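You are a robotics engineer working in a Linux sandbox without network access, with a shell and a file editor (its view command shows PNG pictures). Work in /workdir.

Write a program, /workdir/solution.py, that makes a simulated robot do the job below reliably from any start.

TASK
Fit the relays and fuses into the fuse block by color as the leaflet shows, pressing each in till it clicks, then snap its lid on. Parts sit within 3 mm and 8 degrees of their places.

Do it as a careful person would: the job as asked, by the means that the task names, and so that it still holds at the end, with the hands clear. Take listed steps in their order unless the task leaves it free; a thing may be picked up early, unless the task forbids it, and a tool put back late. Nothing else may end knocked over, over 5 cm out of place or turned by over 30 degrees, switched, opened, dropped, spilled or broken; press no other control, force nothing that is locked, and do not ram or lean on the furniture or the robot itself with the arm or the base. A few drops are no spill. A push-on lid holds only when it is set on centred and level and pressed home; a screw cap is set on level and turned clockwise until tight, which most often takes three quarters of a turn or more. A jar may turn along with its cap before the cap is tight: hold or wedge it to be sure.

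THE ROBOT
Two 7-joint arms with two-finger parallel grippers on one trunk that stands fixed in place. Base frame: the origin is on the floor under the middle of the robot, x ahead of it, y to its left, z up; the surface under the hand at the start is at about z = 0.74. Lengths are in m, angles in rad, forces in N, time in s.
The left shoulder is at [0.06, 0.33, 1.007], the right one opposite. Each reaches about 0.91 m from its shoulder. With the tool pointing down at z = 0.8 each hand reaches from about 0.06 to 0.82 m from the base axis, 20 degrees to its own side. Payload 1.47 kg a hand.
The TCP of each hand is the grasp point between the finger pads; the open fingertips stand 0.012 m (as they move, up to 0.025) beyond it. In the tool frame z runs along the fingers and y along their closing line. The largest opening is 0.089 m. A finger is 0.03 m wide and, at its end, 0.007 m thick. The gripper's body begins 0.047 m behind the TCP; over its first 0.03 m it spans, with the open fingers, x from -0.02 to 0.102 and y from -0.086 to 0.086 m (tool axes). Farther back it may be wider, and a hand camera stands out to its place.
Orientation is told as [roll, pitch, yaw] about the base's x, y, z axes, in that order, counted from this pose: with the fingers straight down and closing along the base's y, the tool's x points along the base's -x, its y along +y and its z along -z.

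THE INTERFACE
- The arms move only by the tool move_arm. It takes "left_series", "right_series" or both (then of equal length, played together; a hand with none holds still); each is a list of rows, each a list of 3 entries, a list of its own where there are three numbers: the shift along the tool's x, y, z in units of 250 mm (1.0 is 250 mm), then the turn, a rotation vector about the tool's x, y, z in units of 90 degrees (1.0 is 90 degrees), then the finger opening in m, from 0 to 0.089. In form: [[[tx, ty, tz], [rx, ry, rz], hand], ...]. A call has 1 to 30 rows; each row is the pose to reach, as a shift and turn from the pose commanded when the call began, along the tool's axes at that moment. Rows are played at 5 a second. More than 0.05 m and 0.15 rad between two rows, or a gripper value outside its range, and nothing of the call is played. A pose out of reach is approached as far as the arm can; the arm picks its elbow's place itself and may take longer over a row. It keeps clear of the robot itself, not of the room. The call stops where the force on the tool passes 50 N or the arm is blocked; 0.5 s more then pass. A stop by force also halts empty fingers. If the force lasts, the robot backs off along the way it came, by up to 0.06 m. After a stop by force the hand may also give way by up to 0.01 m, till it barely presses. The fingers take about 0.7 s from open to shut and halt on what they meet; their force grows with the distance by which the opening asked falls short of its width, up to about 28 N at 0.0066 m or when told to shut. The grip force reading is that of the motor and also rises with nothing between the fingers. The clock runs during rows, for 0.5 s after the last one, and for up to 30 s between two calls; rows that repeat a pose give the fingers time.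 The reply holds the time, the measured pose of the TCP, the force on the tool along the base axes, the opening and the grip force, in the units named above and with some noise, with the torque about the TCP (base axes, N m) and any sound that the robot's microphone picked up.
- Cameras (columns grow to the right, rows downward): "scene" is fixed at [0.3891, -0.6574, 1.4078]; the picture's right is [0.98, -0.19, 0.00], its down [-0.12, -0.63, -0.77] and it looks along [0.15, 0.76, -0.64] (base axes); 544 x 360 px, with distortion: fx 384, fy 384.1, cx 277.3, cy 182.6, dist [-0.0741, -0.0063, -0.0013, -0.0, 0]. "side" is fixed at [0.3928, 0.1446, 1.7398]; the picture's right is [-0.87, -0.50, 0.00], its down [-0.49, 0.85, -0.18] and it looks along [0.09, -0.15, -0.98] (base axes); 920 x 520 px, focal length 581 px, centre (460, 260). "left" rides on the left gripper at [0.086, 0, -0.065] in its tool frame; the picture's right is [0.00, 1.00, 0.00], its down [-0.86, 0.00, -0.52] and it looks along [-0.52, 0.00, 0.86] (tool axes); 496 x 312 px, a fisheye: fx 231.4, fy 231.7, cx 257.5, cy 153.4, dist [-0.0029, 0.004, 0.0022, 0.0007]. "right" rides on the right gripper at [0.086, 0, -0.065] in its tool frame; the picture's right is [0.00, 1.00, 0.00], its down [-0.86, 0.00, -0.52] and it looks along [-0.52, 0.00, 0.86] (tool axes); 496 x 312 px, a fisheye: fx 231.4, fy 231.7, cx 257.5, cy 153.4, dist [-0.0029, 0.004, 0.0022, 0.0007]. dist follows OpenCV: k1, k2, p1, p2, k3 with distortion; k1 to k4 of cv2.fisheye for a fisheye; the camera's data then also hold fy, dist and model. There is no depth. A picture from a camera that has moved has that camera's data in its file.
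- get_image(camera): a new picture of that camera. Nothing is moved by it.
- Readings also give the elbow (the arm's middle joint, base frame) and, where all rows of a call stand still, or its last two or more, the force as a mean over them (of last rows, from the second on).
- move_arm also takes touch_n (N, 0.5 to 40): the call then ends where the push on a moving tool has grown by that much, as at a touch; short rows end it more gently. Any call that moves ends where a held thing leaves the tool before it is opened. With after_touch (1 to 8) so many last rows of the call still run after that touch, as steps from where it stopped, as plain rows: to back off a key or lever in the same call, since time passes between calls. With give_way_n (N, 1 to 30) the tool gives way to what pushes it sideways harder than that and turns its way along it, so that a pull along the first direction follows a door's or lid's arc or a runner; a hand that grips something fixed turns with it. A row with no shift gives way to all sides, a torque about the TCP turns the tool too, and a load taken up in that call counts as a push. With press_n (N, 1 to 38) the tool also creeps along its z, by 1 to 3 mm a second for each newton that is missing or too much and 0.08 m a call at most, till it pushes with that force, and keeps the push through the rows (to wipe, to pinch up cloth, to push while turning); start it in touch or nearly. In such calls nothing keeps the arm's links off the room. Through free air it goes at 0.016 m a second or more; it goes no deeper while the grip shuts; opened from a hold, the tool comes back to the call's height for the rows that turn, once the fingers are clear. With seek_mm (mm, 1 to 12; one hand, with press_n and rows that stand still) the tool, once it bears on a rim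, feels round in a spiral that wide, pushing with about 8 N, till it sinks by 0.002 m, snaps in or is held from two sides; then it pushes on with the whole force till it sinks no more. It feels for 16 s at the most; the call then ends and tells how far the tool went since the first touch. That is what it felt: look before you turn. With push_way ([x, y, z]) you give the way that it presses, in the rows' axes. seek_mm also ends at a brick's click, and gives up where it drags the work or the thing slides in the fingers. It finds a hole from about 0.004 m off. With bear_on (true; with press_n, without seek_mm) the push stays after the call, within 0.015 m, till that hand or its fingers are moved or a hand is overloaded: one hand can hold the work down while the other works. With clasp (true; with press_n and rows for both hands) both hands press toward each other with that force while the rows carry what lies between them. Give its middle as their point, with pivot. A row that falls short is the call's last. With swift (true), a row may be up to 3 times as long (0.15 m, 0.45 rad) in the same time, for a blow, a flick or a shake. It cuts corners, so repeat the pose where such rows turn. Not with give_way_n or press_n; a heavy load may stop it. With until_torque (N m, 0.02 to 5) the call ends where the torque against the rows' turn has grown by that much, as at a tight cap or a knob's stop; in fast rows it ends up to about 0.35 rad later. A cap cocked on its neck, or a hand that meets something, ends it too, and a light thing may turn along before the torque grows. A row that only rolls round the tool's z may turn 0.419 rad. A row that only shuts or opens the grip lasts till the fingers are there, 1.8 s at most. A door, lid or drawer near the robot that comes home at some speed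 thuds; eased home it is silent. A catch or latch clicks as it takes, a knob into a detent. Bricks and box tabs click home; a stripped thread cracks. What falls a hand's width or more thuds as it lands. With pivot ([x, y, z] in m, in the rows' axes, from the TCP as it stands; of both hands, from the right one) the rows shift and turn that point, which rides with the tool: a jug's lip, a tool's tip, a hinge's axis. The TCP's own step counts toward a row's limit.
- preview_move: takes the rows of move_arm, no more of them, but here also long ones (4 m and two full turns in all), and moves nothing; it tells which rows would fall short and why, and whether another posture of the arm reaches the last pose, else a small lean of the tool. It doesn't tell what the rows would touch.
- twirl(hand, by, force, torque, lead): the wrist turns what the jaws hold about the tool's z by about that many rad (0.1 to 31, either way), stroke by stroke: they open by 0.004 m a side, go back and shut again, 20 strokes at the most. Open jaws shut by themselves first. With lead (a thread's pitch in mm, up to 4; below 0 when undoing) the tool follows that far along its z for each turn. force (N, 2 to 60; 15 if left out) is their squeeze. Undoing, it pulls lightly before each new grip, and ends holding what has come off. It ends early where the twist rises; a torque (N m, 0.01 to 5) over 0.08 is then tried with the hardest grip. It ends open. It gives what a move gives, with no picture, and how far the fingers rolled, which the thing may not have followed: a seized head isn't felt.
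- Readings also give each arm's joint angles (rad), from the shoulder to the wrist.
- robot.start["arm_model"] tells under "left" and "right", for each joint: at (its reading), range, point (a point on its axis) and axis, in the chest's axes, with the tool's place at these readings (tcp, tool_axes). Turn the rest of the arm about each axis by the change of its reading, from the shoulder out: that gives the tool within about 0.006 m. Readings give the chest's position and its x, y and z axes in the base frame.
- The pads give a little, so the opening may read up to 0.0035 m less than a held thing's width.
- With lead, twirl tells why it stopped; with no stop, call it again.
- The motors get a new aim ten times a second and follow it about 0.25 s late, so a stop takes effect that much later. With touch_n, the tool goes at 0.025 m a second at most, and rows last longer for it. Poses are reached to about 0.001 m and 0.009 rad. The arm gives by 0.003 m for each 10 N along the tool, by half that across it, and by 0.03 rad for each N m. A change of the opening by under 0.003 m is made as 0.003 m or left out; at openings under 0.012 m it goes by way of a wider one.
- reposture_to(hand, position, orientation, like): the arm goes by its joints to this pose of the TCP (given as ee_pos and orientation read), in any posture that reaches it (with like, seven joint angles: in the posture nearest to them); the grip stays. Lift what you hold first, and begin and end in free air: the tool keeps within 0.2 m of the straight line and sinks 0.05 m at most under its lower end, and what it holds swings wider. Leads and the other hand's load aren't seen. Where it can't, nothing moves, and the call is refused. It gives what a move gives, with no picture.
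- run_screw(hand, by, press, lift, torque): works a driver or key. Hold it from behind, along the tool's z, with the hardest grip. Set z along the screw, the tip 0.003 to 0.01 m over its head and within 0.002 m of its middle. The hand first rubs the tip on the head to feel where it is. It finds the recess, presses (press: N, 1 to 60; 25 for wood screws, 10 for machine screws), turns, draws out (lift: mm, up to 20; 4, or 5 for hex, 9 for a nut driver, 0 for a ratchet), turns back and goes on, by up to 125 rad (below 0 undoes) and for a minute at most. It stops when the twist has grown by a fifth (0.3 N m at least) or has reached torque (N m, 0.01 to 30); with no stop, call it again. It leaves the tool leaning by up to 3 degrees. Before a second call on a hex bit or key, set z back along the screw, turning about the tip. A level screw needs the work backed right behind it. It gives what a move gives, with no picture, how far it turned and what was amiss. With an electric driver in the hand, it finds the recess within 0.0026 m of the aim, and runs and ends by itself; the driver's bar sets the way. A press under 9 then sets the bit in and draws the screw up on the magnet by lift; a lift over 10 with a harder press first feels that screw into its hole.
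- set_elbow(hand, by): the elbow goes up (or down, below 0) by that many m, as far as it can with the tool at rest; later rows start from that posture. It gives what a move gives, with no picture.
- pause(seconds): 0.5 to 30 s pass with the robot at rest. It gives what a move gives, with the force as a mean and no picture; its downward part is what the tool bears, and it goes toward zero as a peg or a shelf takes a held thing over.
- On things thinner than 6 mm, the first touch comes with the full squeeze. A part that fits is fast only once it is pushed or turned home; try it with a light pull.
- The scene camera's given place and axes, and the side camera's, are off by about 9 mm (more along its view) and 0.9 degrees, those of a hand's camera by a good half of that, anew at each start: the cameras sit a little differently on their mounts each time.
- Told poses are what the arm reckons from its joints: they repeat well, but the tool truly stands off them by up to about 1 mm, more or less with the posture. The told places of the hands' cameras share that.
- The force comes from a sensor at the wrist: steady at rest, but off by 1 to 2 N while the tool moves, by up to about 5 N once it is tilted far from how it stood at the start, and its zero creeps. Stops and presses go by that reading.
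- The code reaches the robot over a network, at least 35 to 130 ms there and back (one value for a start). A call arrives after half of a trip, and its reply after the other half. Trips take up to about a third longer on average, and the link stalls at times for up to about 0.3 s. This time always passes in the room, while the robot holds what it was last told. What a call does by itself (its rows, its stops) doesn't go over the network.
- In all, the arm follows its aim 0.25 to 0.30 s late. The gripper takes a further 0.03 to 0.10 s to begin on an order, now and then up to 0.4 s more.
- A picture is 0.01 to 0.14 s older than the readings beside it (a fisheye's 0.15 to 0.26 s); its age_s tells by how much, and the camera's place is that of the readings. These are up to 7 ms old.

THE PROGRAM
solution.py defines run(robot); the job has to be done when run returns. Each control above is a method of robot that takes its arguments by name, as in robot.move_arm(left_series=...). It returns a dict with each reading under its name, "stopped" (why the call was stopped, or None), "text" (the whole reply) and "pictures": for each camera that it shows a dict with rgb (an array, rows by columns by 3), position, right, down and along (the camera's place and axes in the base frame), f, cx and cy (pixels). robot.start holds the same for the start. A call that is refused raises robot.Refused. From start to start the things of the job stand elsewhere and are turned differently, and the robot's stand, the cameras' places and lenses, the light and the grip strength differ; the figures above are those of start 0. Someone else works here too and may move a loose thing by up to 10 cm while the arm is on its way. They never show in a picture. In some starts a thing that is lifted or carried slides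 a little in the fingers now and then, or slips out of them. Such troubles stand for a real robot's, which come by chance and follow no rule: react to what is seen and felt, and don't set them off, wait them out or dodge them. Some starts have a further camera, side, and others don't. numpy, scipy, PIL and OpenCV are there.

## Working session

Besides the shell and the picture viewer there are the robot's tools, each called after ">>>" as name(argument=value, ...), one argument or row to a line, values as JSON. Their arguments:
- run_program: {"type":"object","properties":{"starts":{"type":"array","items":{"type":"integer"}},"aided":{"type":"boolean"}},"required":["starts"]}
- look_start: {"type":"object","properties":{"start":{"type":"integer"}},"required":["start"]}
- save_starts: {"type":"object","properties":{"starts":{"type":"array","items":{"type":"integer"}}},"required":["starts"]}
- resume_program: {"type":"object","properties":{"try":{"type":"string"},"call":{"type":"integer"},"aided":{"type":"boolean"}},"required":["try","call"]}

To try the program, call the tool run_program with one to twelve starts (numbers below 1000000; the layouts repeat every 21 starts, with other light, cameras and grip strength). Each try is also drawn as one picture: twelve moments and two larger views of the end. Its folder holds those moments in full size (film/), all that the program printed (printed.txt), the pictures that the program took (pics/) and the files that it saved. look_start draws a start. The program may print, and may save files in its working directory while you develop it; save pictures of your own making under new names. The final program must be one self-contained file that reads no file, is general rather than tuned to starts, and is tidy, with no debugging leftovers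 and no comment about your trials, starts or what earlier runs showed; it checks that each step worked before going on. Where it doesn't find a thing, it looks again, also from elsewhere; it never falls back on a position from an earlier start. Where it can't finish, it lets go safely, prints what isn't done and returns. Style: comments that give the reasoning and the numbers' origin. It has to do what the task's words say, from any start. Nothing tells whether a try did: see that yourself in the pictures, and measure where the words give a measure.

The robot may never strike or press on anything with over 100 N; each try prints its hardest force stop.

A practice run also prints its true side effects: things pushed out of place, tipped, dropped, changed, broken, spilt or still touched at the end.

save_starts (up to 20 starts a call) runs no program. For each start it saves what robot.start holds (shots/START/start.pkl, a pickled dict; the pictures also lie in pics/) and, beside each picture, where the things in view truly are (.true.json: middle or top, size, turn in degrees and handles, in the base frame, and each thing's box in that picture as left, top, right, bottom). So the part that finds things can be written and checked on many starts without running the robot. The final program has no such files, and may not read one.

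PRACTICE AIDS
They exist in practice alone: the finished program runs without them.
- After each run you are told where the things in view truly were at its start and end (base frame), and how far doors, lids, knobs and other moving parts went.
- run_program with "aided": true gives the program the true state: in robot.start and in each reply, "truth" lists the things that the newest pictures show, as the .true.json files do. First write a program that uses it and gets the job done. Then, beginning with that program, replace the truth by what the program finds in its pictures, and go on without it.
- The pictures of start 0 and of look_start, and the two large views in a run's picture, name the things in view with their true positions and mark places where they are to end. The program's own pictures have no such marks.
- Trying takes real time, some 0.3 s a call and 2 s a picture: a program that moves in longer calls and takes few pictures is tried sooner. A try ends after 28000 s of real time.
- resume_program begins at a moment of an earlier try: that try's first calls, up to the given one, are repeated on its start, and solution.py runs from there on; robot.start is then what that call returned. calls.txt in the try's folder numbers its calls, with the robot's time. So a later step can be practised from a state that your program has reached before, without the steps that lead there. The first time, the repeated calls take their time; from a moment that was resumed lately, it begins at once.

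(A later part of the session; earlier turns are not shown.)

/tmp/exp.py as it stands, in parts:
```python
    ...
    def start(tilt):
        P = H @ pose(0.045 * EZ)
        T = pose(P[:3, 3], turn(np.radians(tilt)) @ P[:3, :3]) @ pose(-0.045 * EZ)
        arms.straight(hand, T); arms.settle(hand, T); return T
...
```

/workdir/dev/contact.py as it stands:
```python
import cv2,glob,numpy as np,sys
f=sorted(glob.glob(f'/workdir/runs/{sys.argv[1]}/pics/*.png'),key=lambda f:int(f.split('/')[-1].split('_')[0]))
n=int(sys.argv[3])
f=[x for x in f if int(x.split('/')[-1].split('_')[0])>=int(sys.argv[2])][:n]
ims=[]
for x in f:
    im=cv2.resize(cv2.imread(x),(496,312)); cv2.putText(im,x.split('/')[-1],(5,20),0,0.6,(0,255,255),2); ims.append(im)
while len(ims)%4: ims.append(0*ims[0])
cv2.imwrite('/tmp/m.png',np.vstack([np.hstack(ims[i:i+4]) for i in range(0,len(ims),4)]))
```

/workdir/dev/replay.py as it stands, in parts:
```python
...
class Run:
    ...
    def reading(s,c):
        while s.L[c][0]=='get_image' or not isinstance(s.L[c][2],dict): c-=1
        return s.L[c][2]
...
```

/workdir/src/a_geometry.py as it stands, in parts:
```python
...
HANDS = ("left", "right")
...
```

View /tmp/m.png

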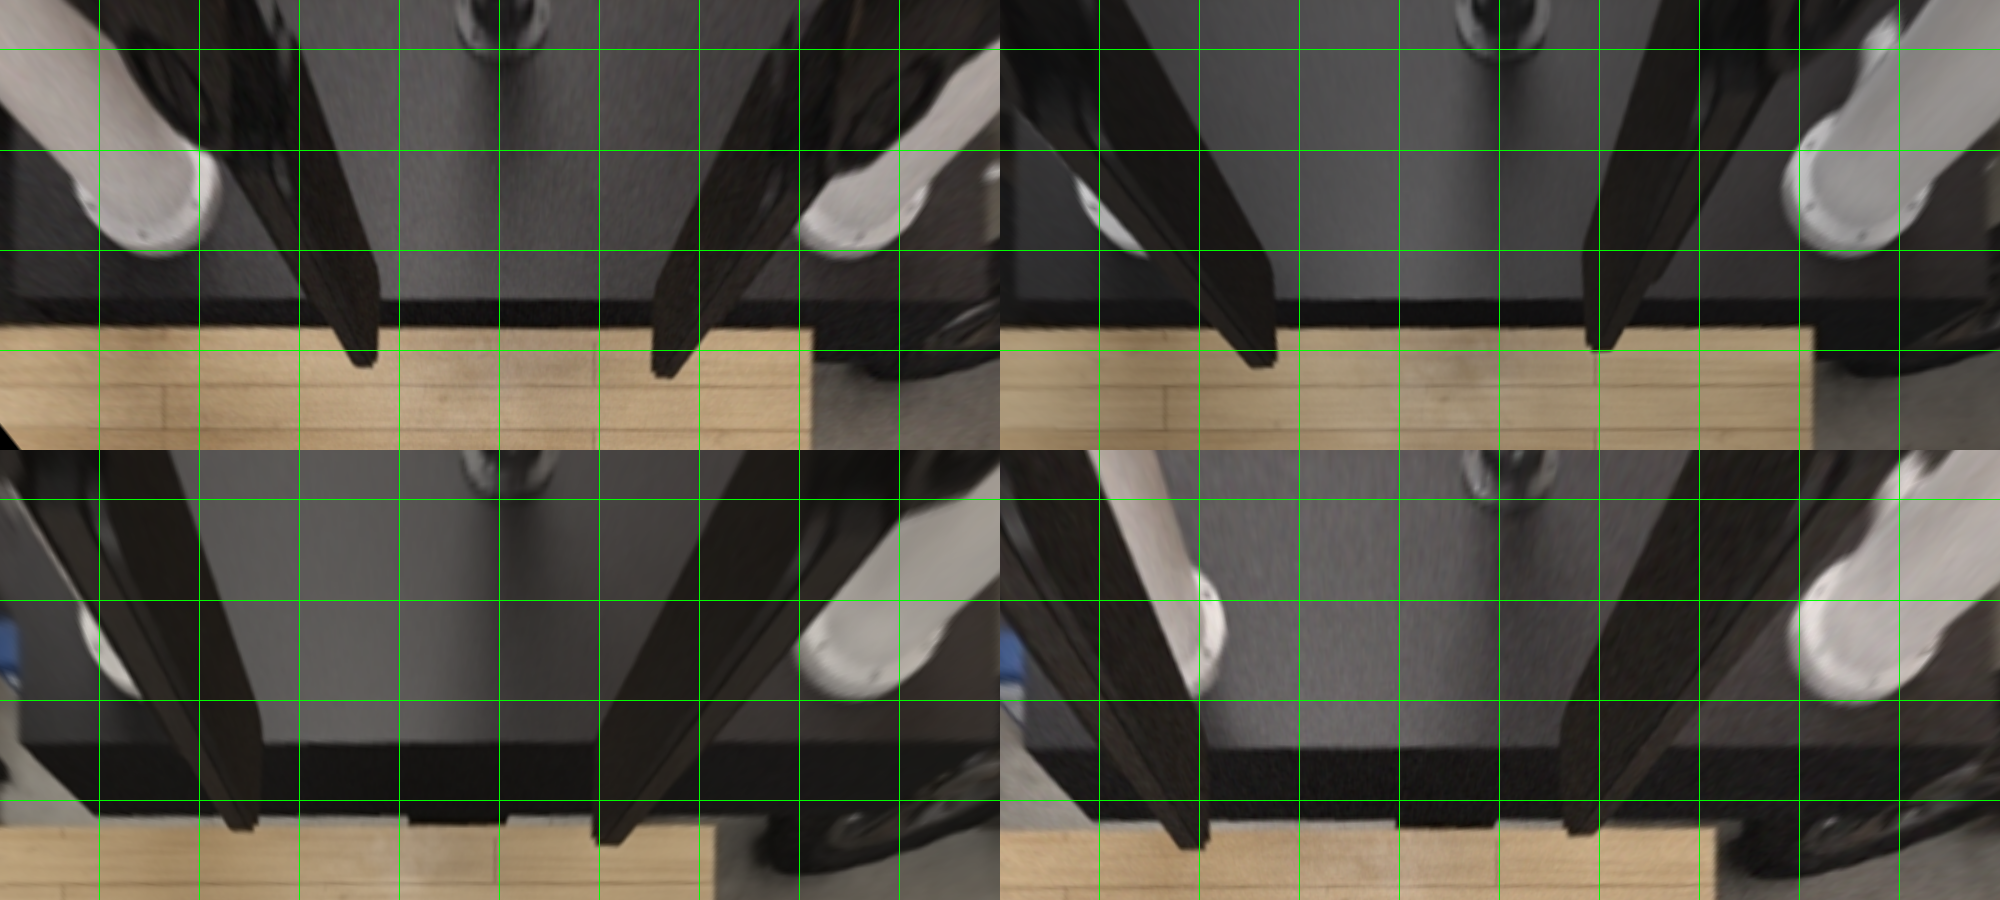

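```bash
cd /workdir/dev; export OMP_NUM_THREADS=1; python - <<'E'
from replay import *
for name in ('041_start143','041_start141','041_start142'):
    r=Run(name)
    if name.endswith('143'): print([j['range'] for j in r.start['arm_model']['left']['joints']] if 'joints' in r.start['arm_model']['left'] else r.start['arm_model']['left'])
    cs=[c for c,t,_ in r.N if t=='measure'][:-1]
    for h in HANDS:
        q=np.array([r.reading(c)[h+'_joint angles'] for c in cs]); print(name,h,q.min(0).round(2),q.max(0).round(2))
E
python contact.py 042_start149 165 20
```

```text
{'at': [1.05976, -0.48171, -0.57037, 2.0375, -0.25307, 1.52036, -2.58571], 'range': [[-3.05433, 3.05433], [-2.02458, 2.05949], [-3.05433, 3.05433], [-0.05236, 3.15905], [-3.05433, 3.05433], [-1.65806, 3.10669], [-3.05433, 3.05433]], 'point': [[0.06, 0.33, 0.0], [0.06, 0.33, 0.0], [-0.0064, 0.4484, 0.2597], [0.0375, 0.4281, 0.2801], [0.3415, 0.2621, 0.3378], [0.3415, 0.2621, 0.3378], [0.406, 0.2219, 0.2408]], 'axis': [[0.0, 0.0, -1.0], [0.8723, 0.489, 0.0], [0.2266, -0.4041, -0.8862], [0.5002, 0.829, -0.2502], [-0.8483, 0.5271, 0.0505], [0.5278, 0.8494, -0.0002], [0.0001, 0.0001, 1.0]], 'slides': [False, False, False, False, False, False, False], 'tcp': [0.406, 0.2219, 0.091], 'tool_axes': [[-1.0, 0.0, 0.0001], [0.0, 1.0, -0.0001], [-0.0001, -0.0001, -1.0]]}
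041_start143 left [ 0.33 -0.21 -0.53  2.48  0.92  0.84 -0.36] [ 0.96 -0.02  0.05  2.54  1.25  1.04  1.39]
041_start143 right [-0.43 -0.23 -0.4   2.48  0.96  0.85 -0.35] [ 0.73 -0.01  0.78  2.54  1.25  1.16  1.35]
041_start141 left [-0.68 -0.04 -0.28  2.31  0.97  0.81 -0.42] [0.63 0.17 1.01 2.39 1.28 1.1  1.33]
041_start141 right [-0.29 -0.03 -0.31  2.32  0.98  0.86 -0.31] [0.68 0.11 0.63 2.38 1.16 1.08 1.32]
041_start142 left [-0.42 -0.02 -0.33  2.32  0.98  0.83 -0.3 ] [0.69 0.12 0.79 2.37 1.18 1.07 1.32]
041_start142 right [-0.16 -0.02 -0.47  2.32  0.97  0.88 -0.37] [0.81 0.12 0.5  2.37 1.23 1.08 1.33]
```

View /tmp/m.png

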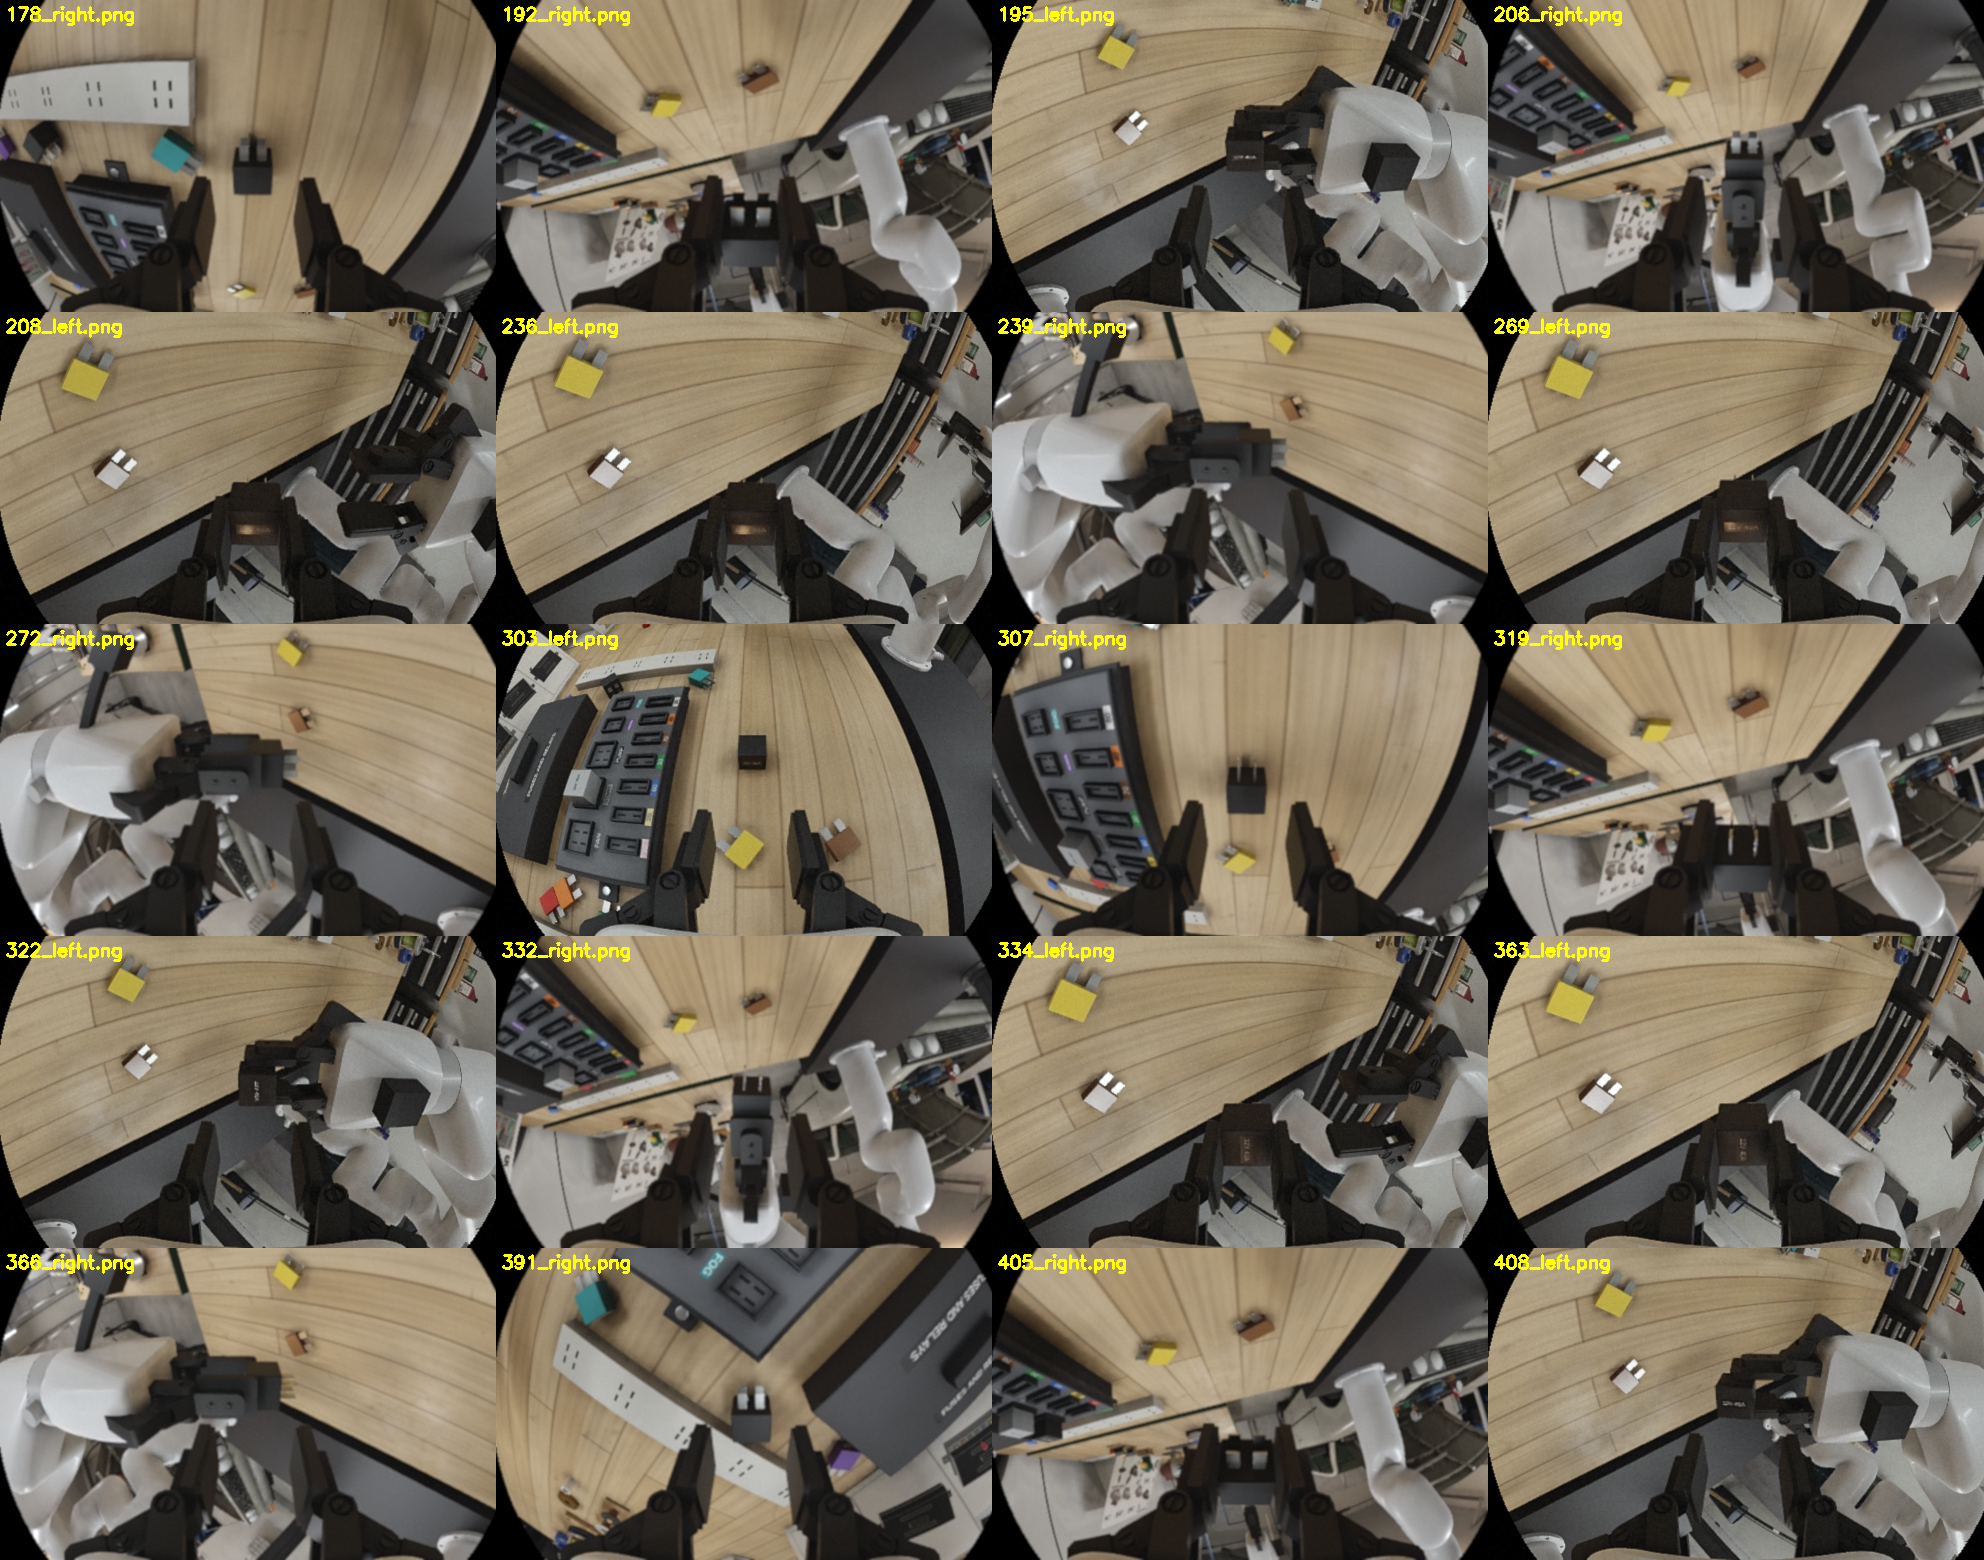

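```bash
cd /workdir && grep -n "def meeting" -A28 src/j_handling.py && grep -n "def free_spots" -A45 src/j_handling.py && cat dev/ed.py && cat dev/final.sh && cat dev/build.sh
```

```text
173:    def meeting(self, taker):
174-        """Where the taker holds a part at a hand-over: in front of the block, with both hands leaning
175-        45 degrees towards each other and 15 degrees back, which keeps the wrists off their stops."""
176-        R = turn(0.26 * EY) @ pointing(np.pi, -SIDE[taker] * np.pi / 4 * EX)
177-        return pose([self.block[0, 3] - 0.18, 0.015 * SIDE[taker], self.height + 0.145], R)
178-
179-    def head_hold(self, giver):
180-        """The taker's pose in the part's frame: crosswise to the giver's fingers, and as deep on
181-        the head as leaves 2.5 mm between the hands; that has to be 7 mm at least."""
182-        part = self.held[giver]
183-        y = SIDE[giver] * np.round(part.pose[2, :3]) * (1, 1, 0)
184-        width = np.abs(y) @ part.shape.size
185-        giving = placed(inv(part.pose), hand_boxes(self.width(giver) + 4 * MM))
186-        for depth in np.arange(14, 6.9, -0.5) * MM if abs(y).sum() == 1 else ():
187-            hold = pose((part.shape.size[2] - depth + fingertip(width)) * EZ, np.stack([np.cross(y, -EZ), y, -EZ], 1))
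188-            if min(clearance(hold[None], hand_boxes(width + play), giving)[0] for play in (0, 14 * MM)) > 2.5 * MM:
189-                return hold
190-        raise Trouble("too little of its head is free for the other hand")
191-
192-    def pass_on(self, giver):
193-        """Hands the part over, so that the other hand has it by the head."""
194-        taker, arms = OTHER[giver], self.arms
195-        hold = self.head_hold(giver)
196-        self.carry(giver, self.meeting(taker) @ inv(self.held[giver].pose @ hold))
197-        own = self.picture(giver)
198-        arms.opening[taker] = np.abs(hold[:3, 1]) @ self.held[giver].shape.size + 14 * MM
199-        self.go(taker, self.meeting(taker) @ pose(-0.06 * EZ))
200-        self.check_grip(giver)
201-        self.measure(giver, [own, self.picture(taker)])
240:    def free_spots(self):
241-        """Points on bare table that both hands reach with ease, the roomiest first."""
242-        table = self.table
243-        taken = ~table.top | footprint(table.obstacles() + table.bumps, table.grid)
244-        room = cv2.distanceTransform(np.pad(~taken, 1).astype(np.uint8), cv2.DIST_L2, 5)[1:-1, 1:-1] * CELL
245-        points, room = table.grid[::5, ::5].reshape(-1, 3), room[::5, ::5].ravel()
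246-        worth = np.minimum(room, 0.075) - 0.1 * np.linalg.norm(points[:, :2] - (0.4, 0), axis=1)
247-        for hand in HANDS:
248-            worth -= ~in_reach(hand, pose(points + 0.03 * EZ, DOWN), 0.05) | (points[:, 0] < 0.33)
249-        return points[np.argsort(-worth)[:8]]
250-
251-    def put_down(self, hand):
252-        """Lays the held part on a free spot and finds out how it came to rest."""
253-        part, R, arms = self.held[hand], self.laid(hand), self.arms
254-        self.park(OTHER[hand])
255-        now = arms.posture(hand)
256-        for spot in self.free_spots():
257-            tools = pose(spot, yawed(np.radians(np.arange(0, 360, 15))) @ R)
258-            tools[:, :3, 3] += spot - apply(tools, part.centre[None])[:, 0]
259-            tools[:, 2, 3] += self.height - lowest(tools, part.boxes)
260-            q = posture(hand, tools)
261-            cost = np.abs(q[:, 6] - now[6]) + np.abs(q[:, 6] - np.pi) + 3 * np.linalg.norm(q[:, 3:6] - now[3:6], axis=1)
262-            good = reaches(hand, tools, self.ceiling) & (stretch(hand, backed(tools, self.ceiling)) > 0.25) & (
263-                clearance(tools, hand_boxes(self.width(hand) + 14 * MM), self.table.obstacles()) > 0.01)
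264-            if good.any():
265-                break
266-        else:
267-            raise Trouble("there is no room to put it down")
268-        T = tools[np.where(good, cost, np.inf).argmin()]
269-        self.go(hand, moved(T, (self.table.headroom + 0.012) * EZ))
270-        self.set_down(hand, T)
271-        point = (arms.tool(hand) @ part.pose @ part.shape.body[0])[:3, 3]
272-        self.let_go(hand, 7 * MM)
273-        self.find_again(part.kind, point, hand)
274-
275-    def set_down(self, hand, T):
276-        """Lowers the load towards the pose T till it stands. If something else is in the way, it is lifted again."""
277-        arms = self.arms
278-        arms.rest(hand)
279-        zero = arms.force(hand)
280-        arms.straight(hand, moved(T, 0.012 * EZ), touch_n=TOUCH)
281-        if arms.tool(hand)[2, 3] > T[2, 3] + 0.015 and arms.gap(hand) > 3 * MM:
282-            self.table.bumps.append((pose(T[:3, 3]), np.array([0.04, 0.04, 0.03])))
283-            self.rise(hand)
284-            raise self.lost("something lies where it was to be put down", T[:3, 3])
285-        arms.straight(hand, moved(T, -5 * MM * EZ), step=2 * MM, touch_n=3.0)
def edit(p, *pairs):
    p='/workdir/src/'+p; s=open(p).read()
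    for a,b in pairs:
        assert s.count(a)==1,(p,a,s.count(a))
        s=s.replace(a,b)
    open(p,'w').write(s)
def between(p,a,b,new):
    p='/workdir/src/'+p; s=open(p).read(); i=s.index(a); j=s.index(b,i) if b else len(s)
    open(p,'w').write(s[:i]+new+s[j:])
#!/bin/bash
cd /workdir; cat src/[a-z]_*.py | grep -v '^\s*debug(' > ${1:-solution.py}
python - ${1:-solution.py} <<'P'
import ast,sys,re,collections
s=open(sys.argv[1]).read(); t=ast.parse(s)
words=collections.Counter(re.findall(r'\w+',re.sub(r'""".*?"""|#[^\n]*','',s,flags=re.S)))
names=set()
for n in ast.walk(t):
    if isinstance(n,(ast.FunctionDef,ast.ClassDef)): names.add(n.name)
    if isinstance(n,ast.Name) and isinstance(n.ctx,ast.Store): names.add(n.id)
    if isinstance(n,ast.Attribute) and isinstance(n.ctx,ast.Store): names.add(n.attr)
    if isinstance(n,ast.alias): names.add(n.asname or n.name)
print('once:',[n for n in names if words[n]<2])
for f in ast.walk(t):
    if isinstance(f,ast.FunctionDef):
        st={n.id for n in ast.walk(f) if isinstance(n,ast.Name) and isinstance(n.ctx,ast.Store)}|{a.arg for a in f.args.args}
        ld={n.id for n in ast.walk(f) if isinstance(n,ast.Name) and isinstance(n.ctx,ast.Load)}
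        if st-ld-{'_','self'}: print('unused in',f.name,st-ld-{'_','self'})
for i,l in enumerate(s.splitlines(),1):
    if len(l)>120 or 'debug' in l or 'truth' in l: print(i,len(l),l[:60])
print(len(s.splitlines()),'lines')
P
#!/bin/bash
# build.sh [extra files]: the layers, the hooks, the extras, then the recorder
cd /workdir; cat src/[a-z]_*.py dev/hooks.py "$@" dev/logwrap.py > solution.py; python -c "import ast;ast.parse(open('solution.py').read())"; python -m pyflakes solution.py 2>/dev/null | head
```

```bash
cd /workdir && sed -n 1,240p src/j_handling.py; grep -n "meeting\|self.block" src/*.py | head -60
```

```text
# ---------------------------------------------------------------- handling a part

TOUCH = 4.0     # N: above the 1 to 2 N by which the sensor is off while the tool moves
QUARTER = pose(R=yawed(np.pi / 2))


class Handler(Scene):
    """Takes parts up, passes them from hand to hand and puts them down."""

    def __init__(self, robot):
        super().__init__(robot)
        self.held = {hand: None for hand in HANDS}      # a Part with its pose in the tool's frame
        self.failures = []      # (hand, tool pose) of the holds that came to nothing
        self.astray = None      # the point about which something has to be looked for

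    def lost(self, why, point):
        self.astray = point
        return Trouble(why)

    def hold(self, hand, part):
        if any(thing is not None and thing.shape is LID for thing in (part, self.held[hand])):
            self.table.headroom = LID_HEADROOM if part is None else HEADROOM
        self.held[hand], self.arms.load[hand] = part, [] if part is None else part.boxes

    def width(self, hand):
        part = self.held[hand]
        return 2 * np.abs(part.pose[1, :3]) @ part.shape.hull[1]

    def gripping(self, hand):
        """The pads give, so the opening reads up to 3.5 mm less than the width of what they hold."""
        return -4 * MM < self.arms.gap(hand) - self.width(hand) < 2.5 * MM

    def check_grip(self, hand):
        if self.arms.gap(hand) < 3 * MM:
            self.hold(hand, None)
            raise self.lost(f"it slipped out of the {hand} hand", self.arms.tool(hand)[:3, 3])
        if not self.gripping(hand):
            raise Trouble(f"it sits askew in the {hand} hand")

    @contextlib.contextmanager
    def watching(self, hand):
        """A move ends where the held thing leaves the fingers; they then need a moment to shut."""
        try:
            yield
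        finally:
            if self.arms.reading["stopped"]:
                self.arms.rest(hand, 3)
            self.check_grip(hand)

    def carry(self, hand, T):
        with self.watching(hand):
            self.go(hand, T)

    def feel_to(self, hand, T):
        """Goes straight to T but stops at a touch. Returns how far short of it that was."""
        if not self.arms.straight(hand, T, touch_n=TOUCH):
            self.arms.settle(hand, T)
        return apart(self.arms.tool(hand), T)[0]

    def rise(self, hand):
        """Straight up till hand and load are above all else."""
        T = self.arms.tool(hand)
        gain = self.ceiling + 0.01 - lowest(T, self.arms.boxes(hand))
        if gain > 2 * MM:
            self.arms.straight(hand, moved(T, gain * EZ))

    def let_go(self, hand, play):
        """Opens a little and draws the fingers back along their length."""
        self.arms.jaws(hand, max(self.arms.gap(hand), self.width(hand)) + 2 * play)
        self.hold(hand, None)
        self.arms.straight(hand, backed(self.arms.tool(hand), self.ceiling))

    def hover(self, plan):
        self.park(OTHER[plan.hand])
        self.arms.opening[plan.hand] = plan.opening
        self.go(plan.hand, backed(plan.tool, self.ceiling))
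        return self.picture(plan.hand)

    def approach(self, plan):
        """Goes over a part for a last look at it and its neighbours: someone may have moved them.
        A lamp's glare can wash a part out from there, so one that seems gone gets a look from elsewhere."""
        part, table, views = plan.thing, self.table, [self.hover(plan)]
        near = [other for other in table.parts if other is not part and table.shown(views, other.centre)
                and np.linalg.norm(other.centre - part.centre) < 0.05]
        doubtful = [other for other in [part] + near if not table.confirm(other, views)]
        for other in doubtful:
            if not table.confirm(other, self.vantage(plan.hand, other.centre, views)):
                table.parts.remove(other)
                raise self.lost(f"the {other.kind} one is not where it was", other.centre)
        if doubtful:
            self.go(plan.hand, backed(plan.tool, self.ceiling))
        table.parts.remove(part)

    def line_up(self, plan):
        """Brings the hand exactly onto the line of its way in. The plan counts as failed till it has worked."""
        self.failures.append((plan.hand, plan.tool))
        self.astray = plan.thing.centre
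        self.arms.settle(plan.hand, backed(plan.tool, self.ceiling))

    def take(self, plan):
        hand, arms = plan.hand, self.arms
        self.line_up(plan)
        short = self.feel_to(hand, plan.tool)
        debug("   take", hand, plan.use, "short %.1f" % (short * 1e3), arms.force(hand))
        if short > 2.5 * MM:
            arms.straight(hand, backed(plan.tool, self.ceiling))
            raise Trouble("the fingers met something on their way down")
        if short > 0.6 * MM:
            arms.nudge(hand, -1 * MM * plan.tool[:3, 2])
        self.hold(hand, squared(plan.thing.at(inv(arms.tool(hand)) @ plan.thing.pose)))
        arms.jaws(hand, 0)
        debug("   gap %.1f of %.1f" % (arms.gap(hand) * 1e3, self.width(hand) * 1e3), arms.force(hand))
        if not self.gripping(hand):
            self.let_go(hand, 3 * MM)
            raise Trouble("the fingers got no proper hold")
        with self.watching(hand):
            self.rise(hand)
        self.failures.pop()
        self.astray = None

    def drag(self, plan):
        hand, arms = plan.hand, self.arms
        self.line_up(plan)
        arms.rest(hand)
        zero = arms.force(hand)
        short = self.feel_to(hand, plan.tool @ pose(4 * MM * EZ))
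        debug("   drag", hand, "short %.1f" % (short * 1e3), plan.shift.round(3))
        if short < 8 * MM:
            shares = np.r_[0, 0, np.linspace(0, 1, 12), 1]
            arms.press(hand, 5.0, moved(arms.tool(hand), shares[:, None] * plan.shift))
            arms.relax(hand, zero)
        arms.straight(hand, backed(arms.tool(hand), self.ceiling))
        self.find_again(plan.thing.kind, plan.thing.centre + plan.shift, hand)

    def find_again(self, kind, point, hand):
        """Sees how a part has come to rest: from where the hand is, else from two sides."""
        table = self.table
        if not (table.refit(kind, point, [self.picture(hand)]) or table.refit(kind, point, self.study(point))):
            raise self.lost("it did not stay where it was put", point)
        self.astray = None

    def measure(self, hand, views):
        """Refits the held thing to both cameras' views."""
        part, known = self.held[hand], self.table.known()
        for h in HANDS:
            boxes = placed(self.arms.tool(h), hand_boxes(self.arms.gap(h)))
            known += [(b, "dark") for b in boxes[:6]] + [(b, "room") for b in boxes[6:]]
        score, seen = fit_held([Sight(view, known) for view in views], part, self.arms.tool(hand))
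        debug("   measure", hand, "%.2f" % score, np.round((seen.pose - part.pose)[:3, 3] * 1e3, 1), "%.1f deg" % np.degrees(apart(seen.pose, part.pose)[1]))
        if score > 0.12:        # a black relay between black fingers scores from 0.13 up
            self.hold(hand, seen)

    def inspect(self, hand):
        """Shows the held part to both cameras."""
        self.park(OTHER[hand])
        self.carry(hand, self.meeting(hand))
        own = self.picture(hand)
        self.go(OTHER[hand], self.meeting(OTHER[hand]) @ pose(-0.07 * EZ))
        self.measure(hand, [own, self.picture(OTHER[hand])])

    def inspect_lid(self, hand):
        """The hand's own camera sees the lid's long sides, and the other one is sent to see its end."""
        other, views = OTHER[hand], [self.picture(hand)]
        ends = apply(self.arms.tool(hand) @ self.held[hand].pose, corners(LID_BODY)[[1, 3]] * (0, 1, 1))
        for _ in range(2):
            views += self.vantage(other, ends[np.argmax(SIDE[other] * ends[:, 1])], views[1:])
        self.park(other)
        self.check_grip(hand)
        self.measure(hand, views)

    def meeting(self, taker):
        """Where the taker holds a part at a hand-over: in front of the block, with both hands leaning
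        45 degrees towards each other and 15 degrees back, which keeps the wrists off their stops."""
        R = turn(0.26 * EY) @ pointing(np.pi, -SIDE[taker] * np.pi / 4 * EX)
        return pose([self.block[0, 3] - 0.18, 0.015 * SIDE[taker], self.height + 0.145], R)

    def head_hold(self, giver):
        """The taker's pose in the part's frame: crosswise to the giver's fingers, and as deep on
        the head as leaves 2.5 mm between the hands; that has to be 7 mm at least."""
        part = self.held[giver]
        y = SIDE[giver] * np.round(part.pose[2, :3]) * (1, 1, 0)
        width = np.abs(y) @ part.shape.size
        giving = placed(inv(part.pose), hand_boxes(self.width(giver) + 4 * MM))
        for depth in np.arange(14, 6.9, -0.5) * MM if abs(y).sum() == 1 else ():
            hold = pose((part.shape.size[2] - depth + fingertip(width)) * EZ, np.stack([np.cross(y, -EZ), y, -EZ], 1))
            if min(clearance(hold[None], hand_boxes(width + play), giving)[0] for play in (0, 14 * MM)) > 2.5 * MM:
                return hold
        raise Trouble("too little of its head is free for the other hand")

    def pass_on(self, giver):
        """Hands the part over, so that the other hand has it by the head."""
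        taker, arms = OTHER[giver], self.arms
        hold = self.head_hold(giver)
        self.carry(giver, self.meeting(taker) @ inv(self.held[giver].pose @ hold))
        own = self.picture(giver)
        arms.opening[taker] = np.abs(hold[:3, 1]) @ self.held[giver].shape.size + 14 * MM
        self.go(taker, self.meeting(taker) @ pose(-0.06 * EZ))
        self.check_grip(giver)
        self.measure(giver, [own, self.picture(taker)])
        part = self.held[giver].at(arms.tool(giver) @ self.held[giver].pose)
        T = part.pose @ self.head_hold(giver)
        arms.straight(taker, T @ pose(-0.03 * EZ))
        short = self.feel_to(taker, T)
        debug("   taker short %.1f" % (short * 1e3), "at %.1f" % (1e3 * (inv(part.pose) @ T)[2, 3]), arms.force(taker))
        if short > 2 * MM:
            self.part_hands(taker)
            raise Trouble("the hands met")
        self.hold(taker, squared(part.at(inv(arms.tool(taker)) @ part.pose)))
        arms.jaws(taker, 0)
        debug("   gap %.1f of %.1f" % (arms.gap(taker) * 1e3, self.width(taker) * 1e3), arms.force(taker), arms.force(giver))
        if not self.gripping(taker):
            self.part_hands(taker)
            raise Trouble("the other hand got no proper hold")
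        self.part_hands(giver)
        self.check_grip(taker)
        self.measure(taker, [self.picture(giver), self.picture(taker)])

    def part_hands(self, hand):
        """One hand leaves the part to the other."""
        if self.held[hand] is not None:
            self.arms.jaws(hand, self.width(hand) + 10 * MM)
            self.hold(hand, None)
        self.arms.straight(hand, self.arms.tool(hand) @ pose(-0.07 * EZ))

    def laid(self, hand):
        """The tool's axes with which the held part lies flat, or so nearly that it falls flat,
        turning the tool about its closing line as little as will do."""
        part = self.held[hand]
        options = []
        for angle in np.radians(np.arange(-60, 61, 1.0)):
            R = pointing(0) @ turn(angle * EY)
            up = np.abs((R @ part.pose[:3, :3])[2])
            body, fingers = lowest(pose(R=R), part.boxes), lowest(pose(R=R), self.arms.boxes(hand)[:11])
            off_flat = np.arccos(min(1, max(up[1], up[0] - 0.02 * (part.shape is not BIG_RELAY))))
            options.append((off_flat + 0.1 * abs(angle) + 100 * max(0, body + 0.5 * MM - fingers), angle))
        return pointing(0) @ turn(min(options)[1] * EY)

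    def free_spots(self):
src/g_search.py:265:        self.block, self.lid, self.leaflet, self.headroom = block, None, None, HEADROOM
src/g_search.py:275:        return self.block[2, 3] - BLOCK_HEIGHT
src/g_search.py:283:        dark = placed(self.block, BLOCK_BOXES[:3])
src/g_search.py:291:        return self.supports() + [(b, "dark") for b in placed(self.block, BLOCK_BOXES[3:])]
src/g_search.py:298:        front = (inv(self.block) @ self.leaflet)[0, 3] / MM - 15
src/g_search.py:300:            self.block, [box(x, (s * y, s * 800), (-30, z))
src/g_search.py:304:        return [Part(socket[0], self.block @ seat(socket)) for socket in self.seated]
src/g_search.py:312:        return (placed(self.block, BLOCK_BOXES[3:]) + [b for b, _ in self.supports(but)[1:]]
src/g_search.py:338:                         search_fallen_lid(sights, moved(self.block, -BLOCK_HEIGHT * EZ), 0.1), key=lambda fit: fit[0])
src/g_search.py:439:        explained = placed(self.block, BLOCK_BOXES) + [b for b, _ in self.known()[1:]] + [
src/h_scene.py:14:        self.block, self.table, self.blocks, self.rounds = None, None, {}, 0
src/h_scene.py:18:        return TABLE_Z if self.block is None else self.block[2, 3] - BLOCK_HEIGHT
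src/h_scene.py:29:        if self.block is None:
src/h_scene.py:32:        behind = self.block @ pose([0.24, 0, -BLOCK_HEIGHT], LEAFLET_LEAN)
src/h_scene.py:84:                self.block = block
src/h_scene.py:93:            return apply(self.block, y * EY[None])[0]
src/h_scene.py:102:        block, count, misfit = fit_block(views, self.block, (12, 12, 8, 6, 3, 2), calibrate=True)
src/h_scene.py:107:        self.block = self.blocks[hand] = block
src/h_scene.py:115:        stops = [(np.array([self.block[0, 3] + x, self.block[1, 3] + (y + wider) * SIDE[hand], self.height]),
src/h_scene.py:127:        if apart(*self.blocks.values())[0] > 6 * MM:    # each arm is true to about 1 mm
src/h_scene.py:129:        self.block = moved(self.block, (self.blocks["left"] - self.blocks["right"])[:3, 3] / 2)
src/h_scene.py:130:        self.table = Table(self.block)
src/j_handling.py:158:        self.carry(hand, self.meeting(hand))
src/j_handling.py:160:        self.go(OTHER[hand], self.meeting(OTHER[hand]) @ pose(-0.07 * EZ))
src/j_handling.py:173:    def meeting(self, taker):
src/j_handling.py:177:        return pose([self.block[0, 3] - 0.18, 0.015 * SIDE[taker], self.height + 0.145], R)
src/j_handling.py:196:        self.carry(giver, self.meeting(taker) @ inv(self.held[giver].pose @ hold))
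src/j_handling.py:199:        self.go(taker, self.meeting(taker) @ pose(-0.06 * EZ))
src/k_job.py:76:        tools = self.blocks[hand] @ seat(socket) @ pose(R=yawed(np.array([0, np.pi]))) @ inv(self.held[hand].pose)
src/k_job.py:100:        seated, shape = self.blocks[hand] @ seat(socket), self.held[hand].shape
src/k_job.py:163:            plan = self.choose(kind, self.block @ seat(socket))
src/k_job.py:205:            return lid_home(self.blocks[hand], self.arms.tool(hand) @ held) @ inv(held)
src/k_job.py:213:                    raise self.lost("it came off again", self.block[:3, 3])
```

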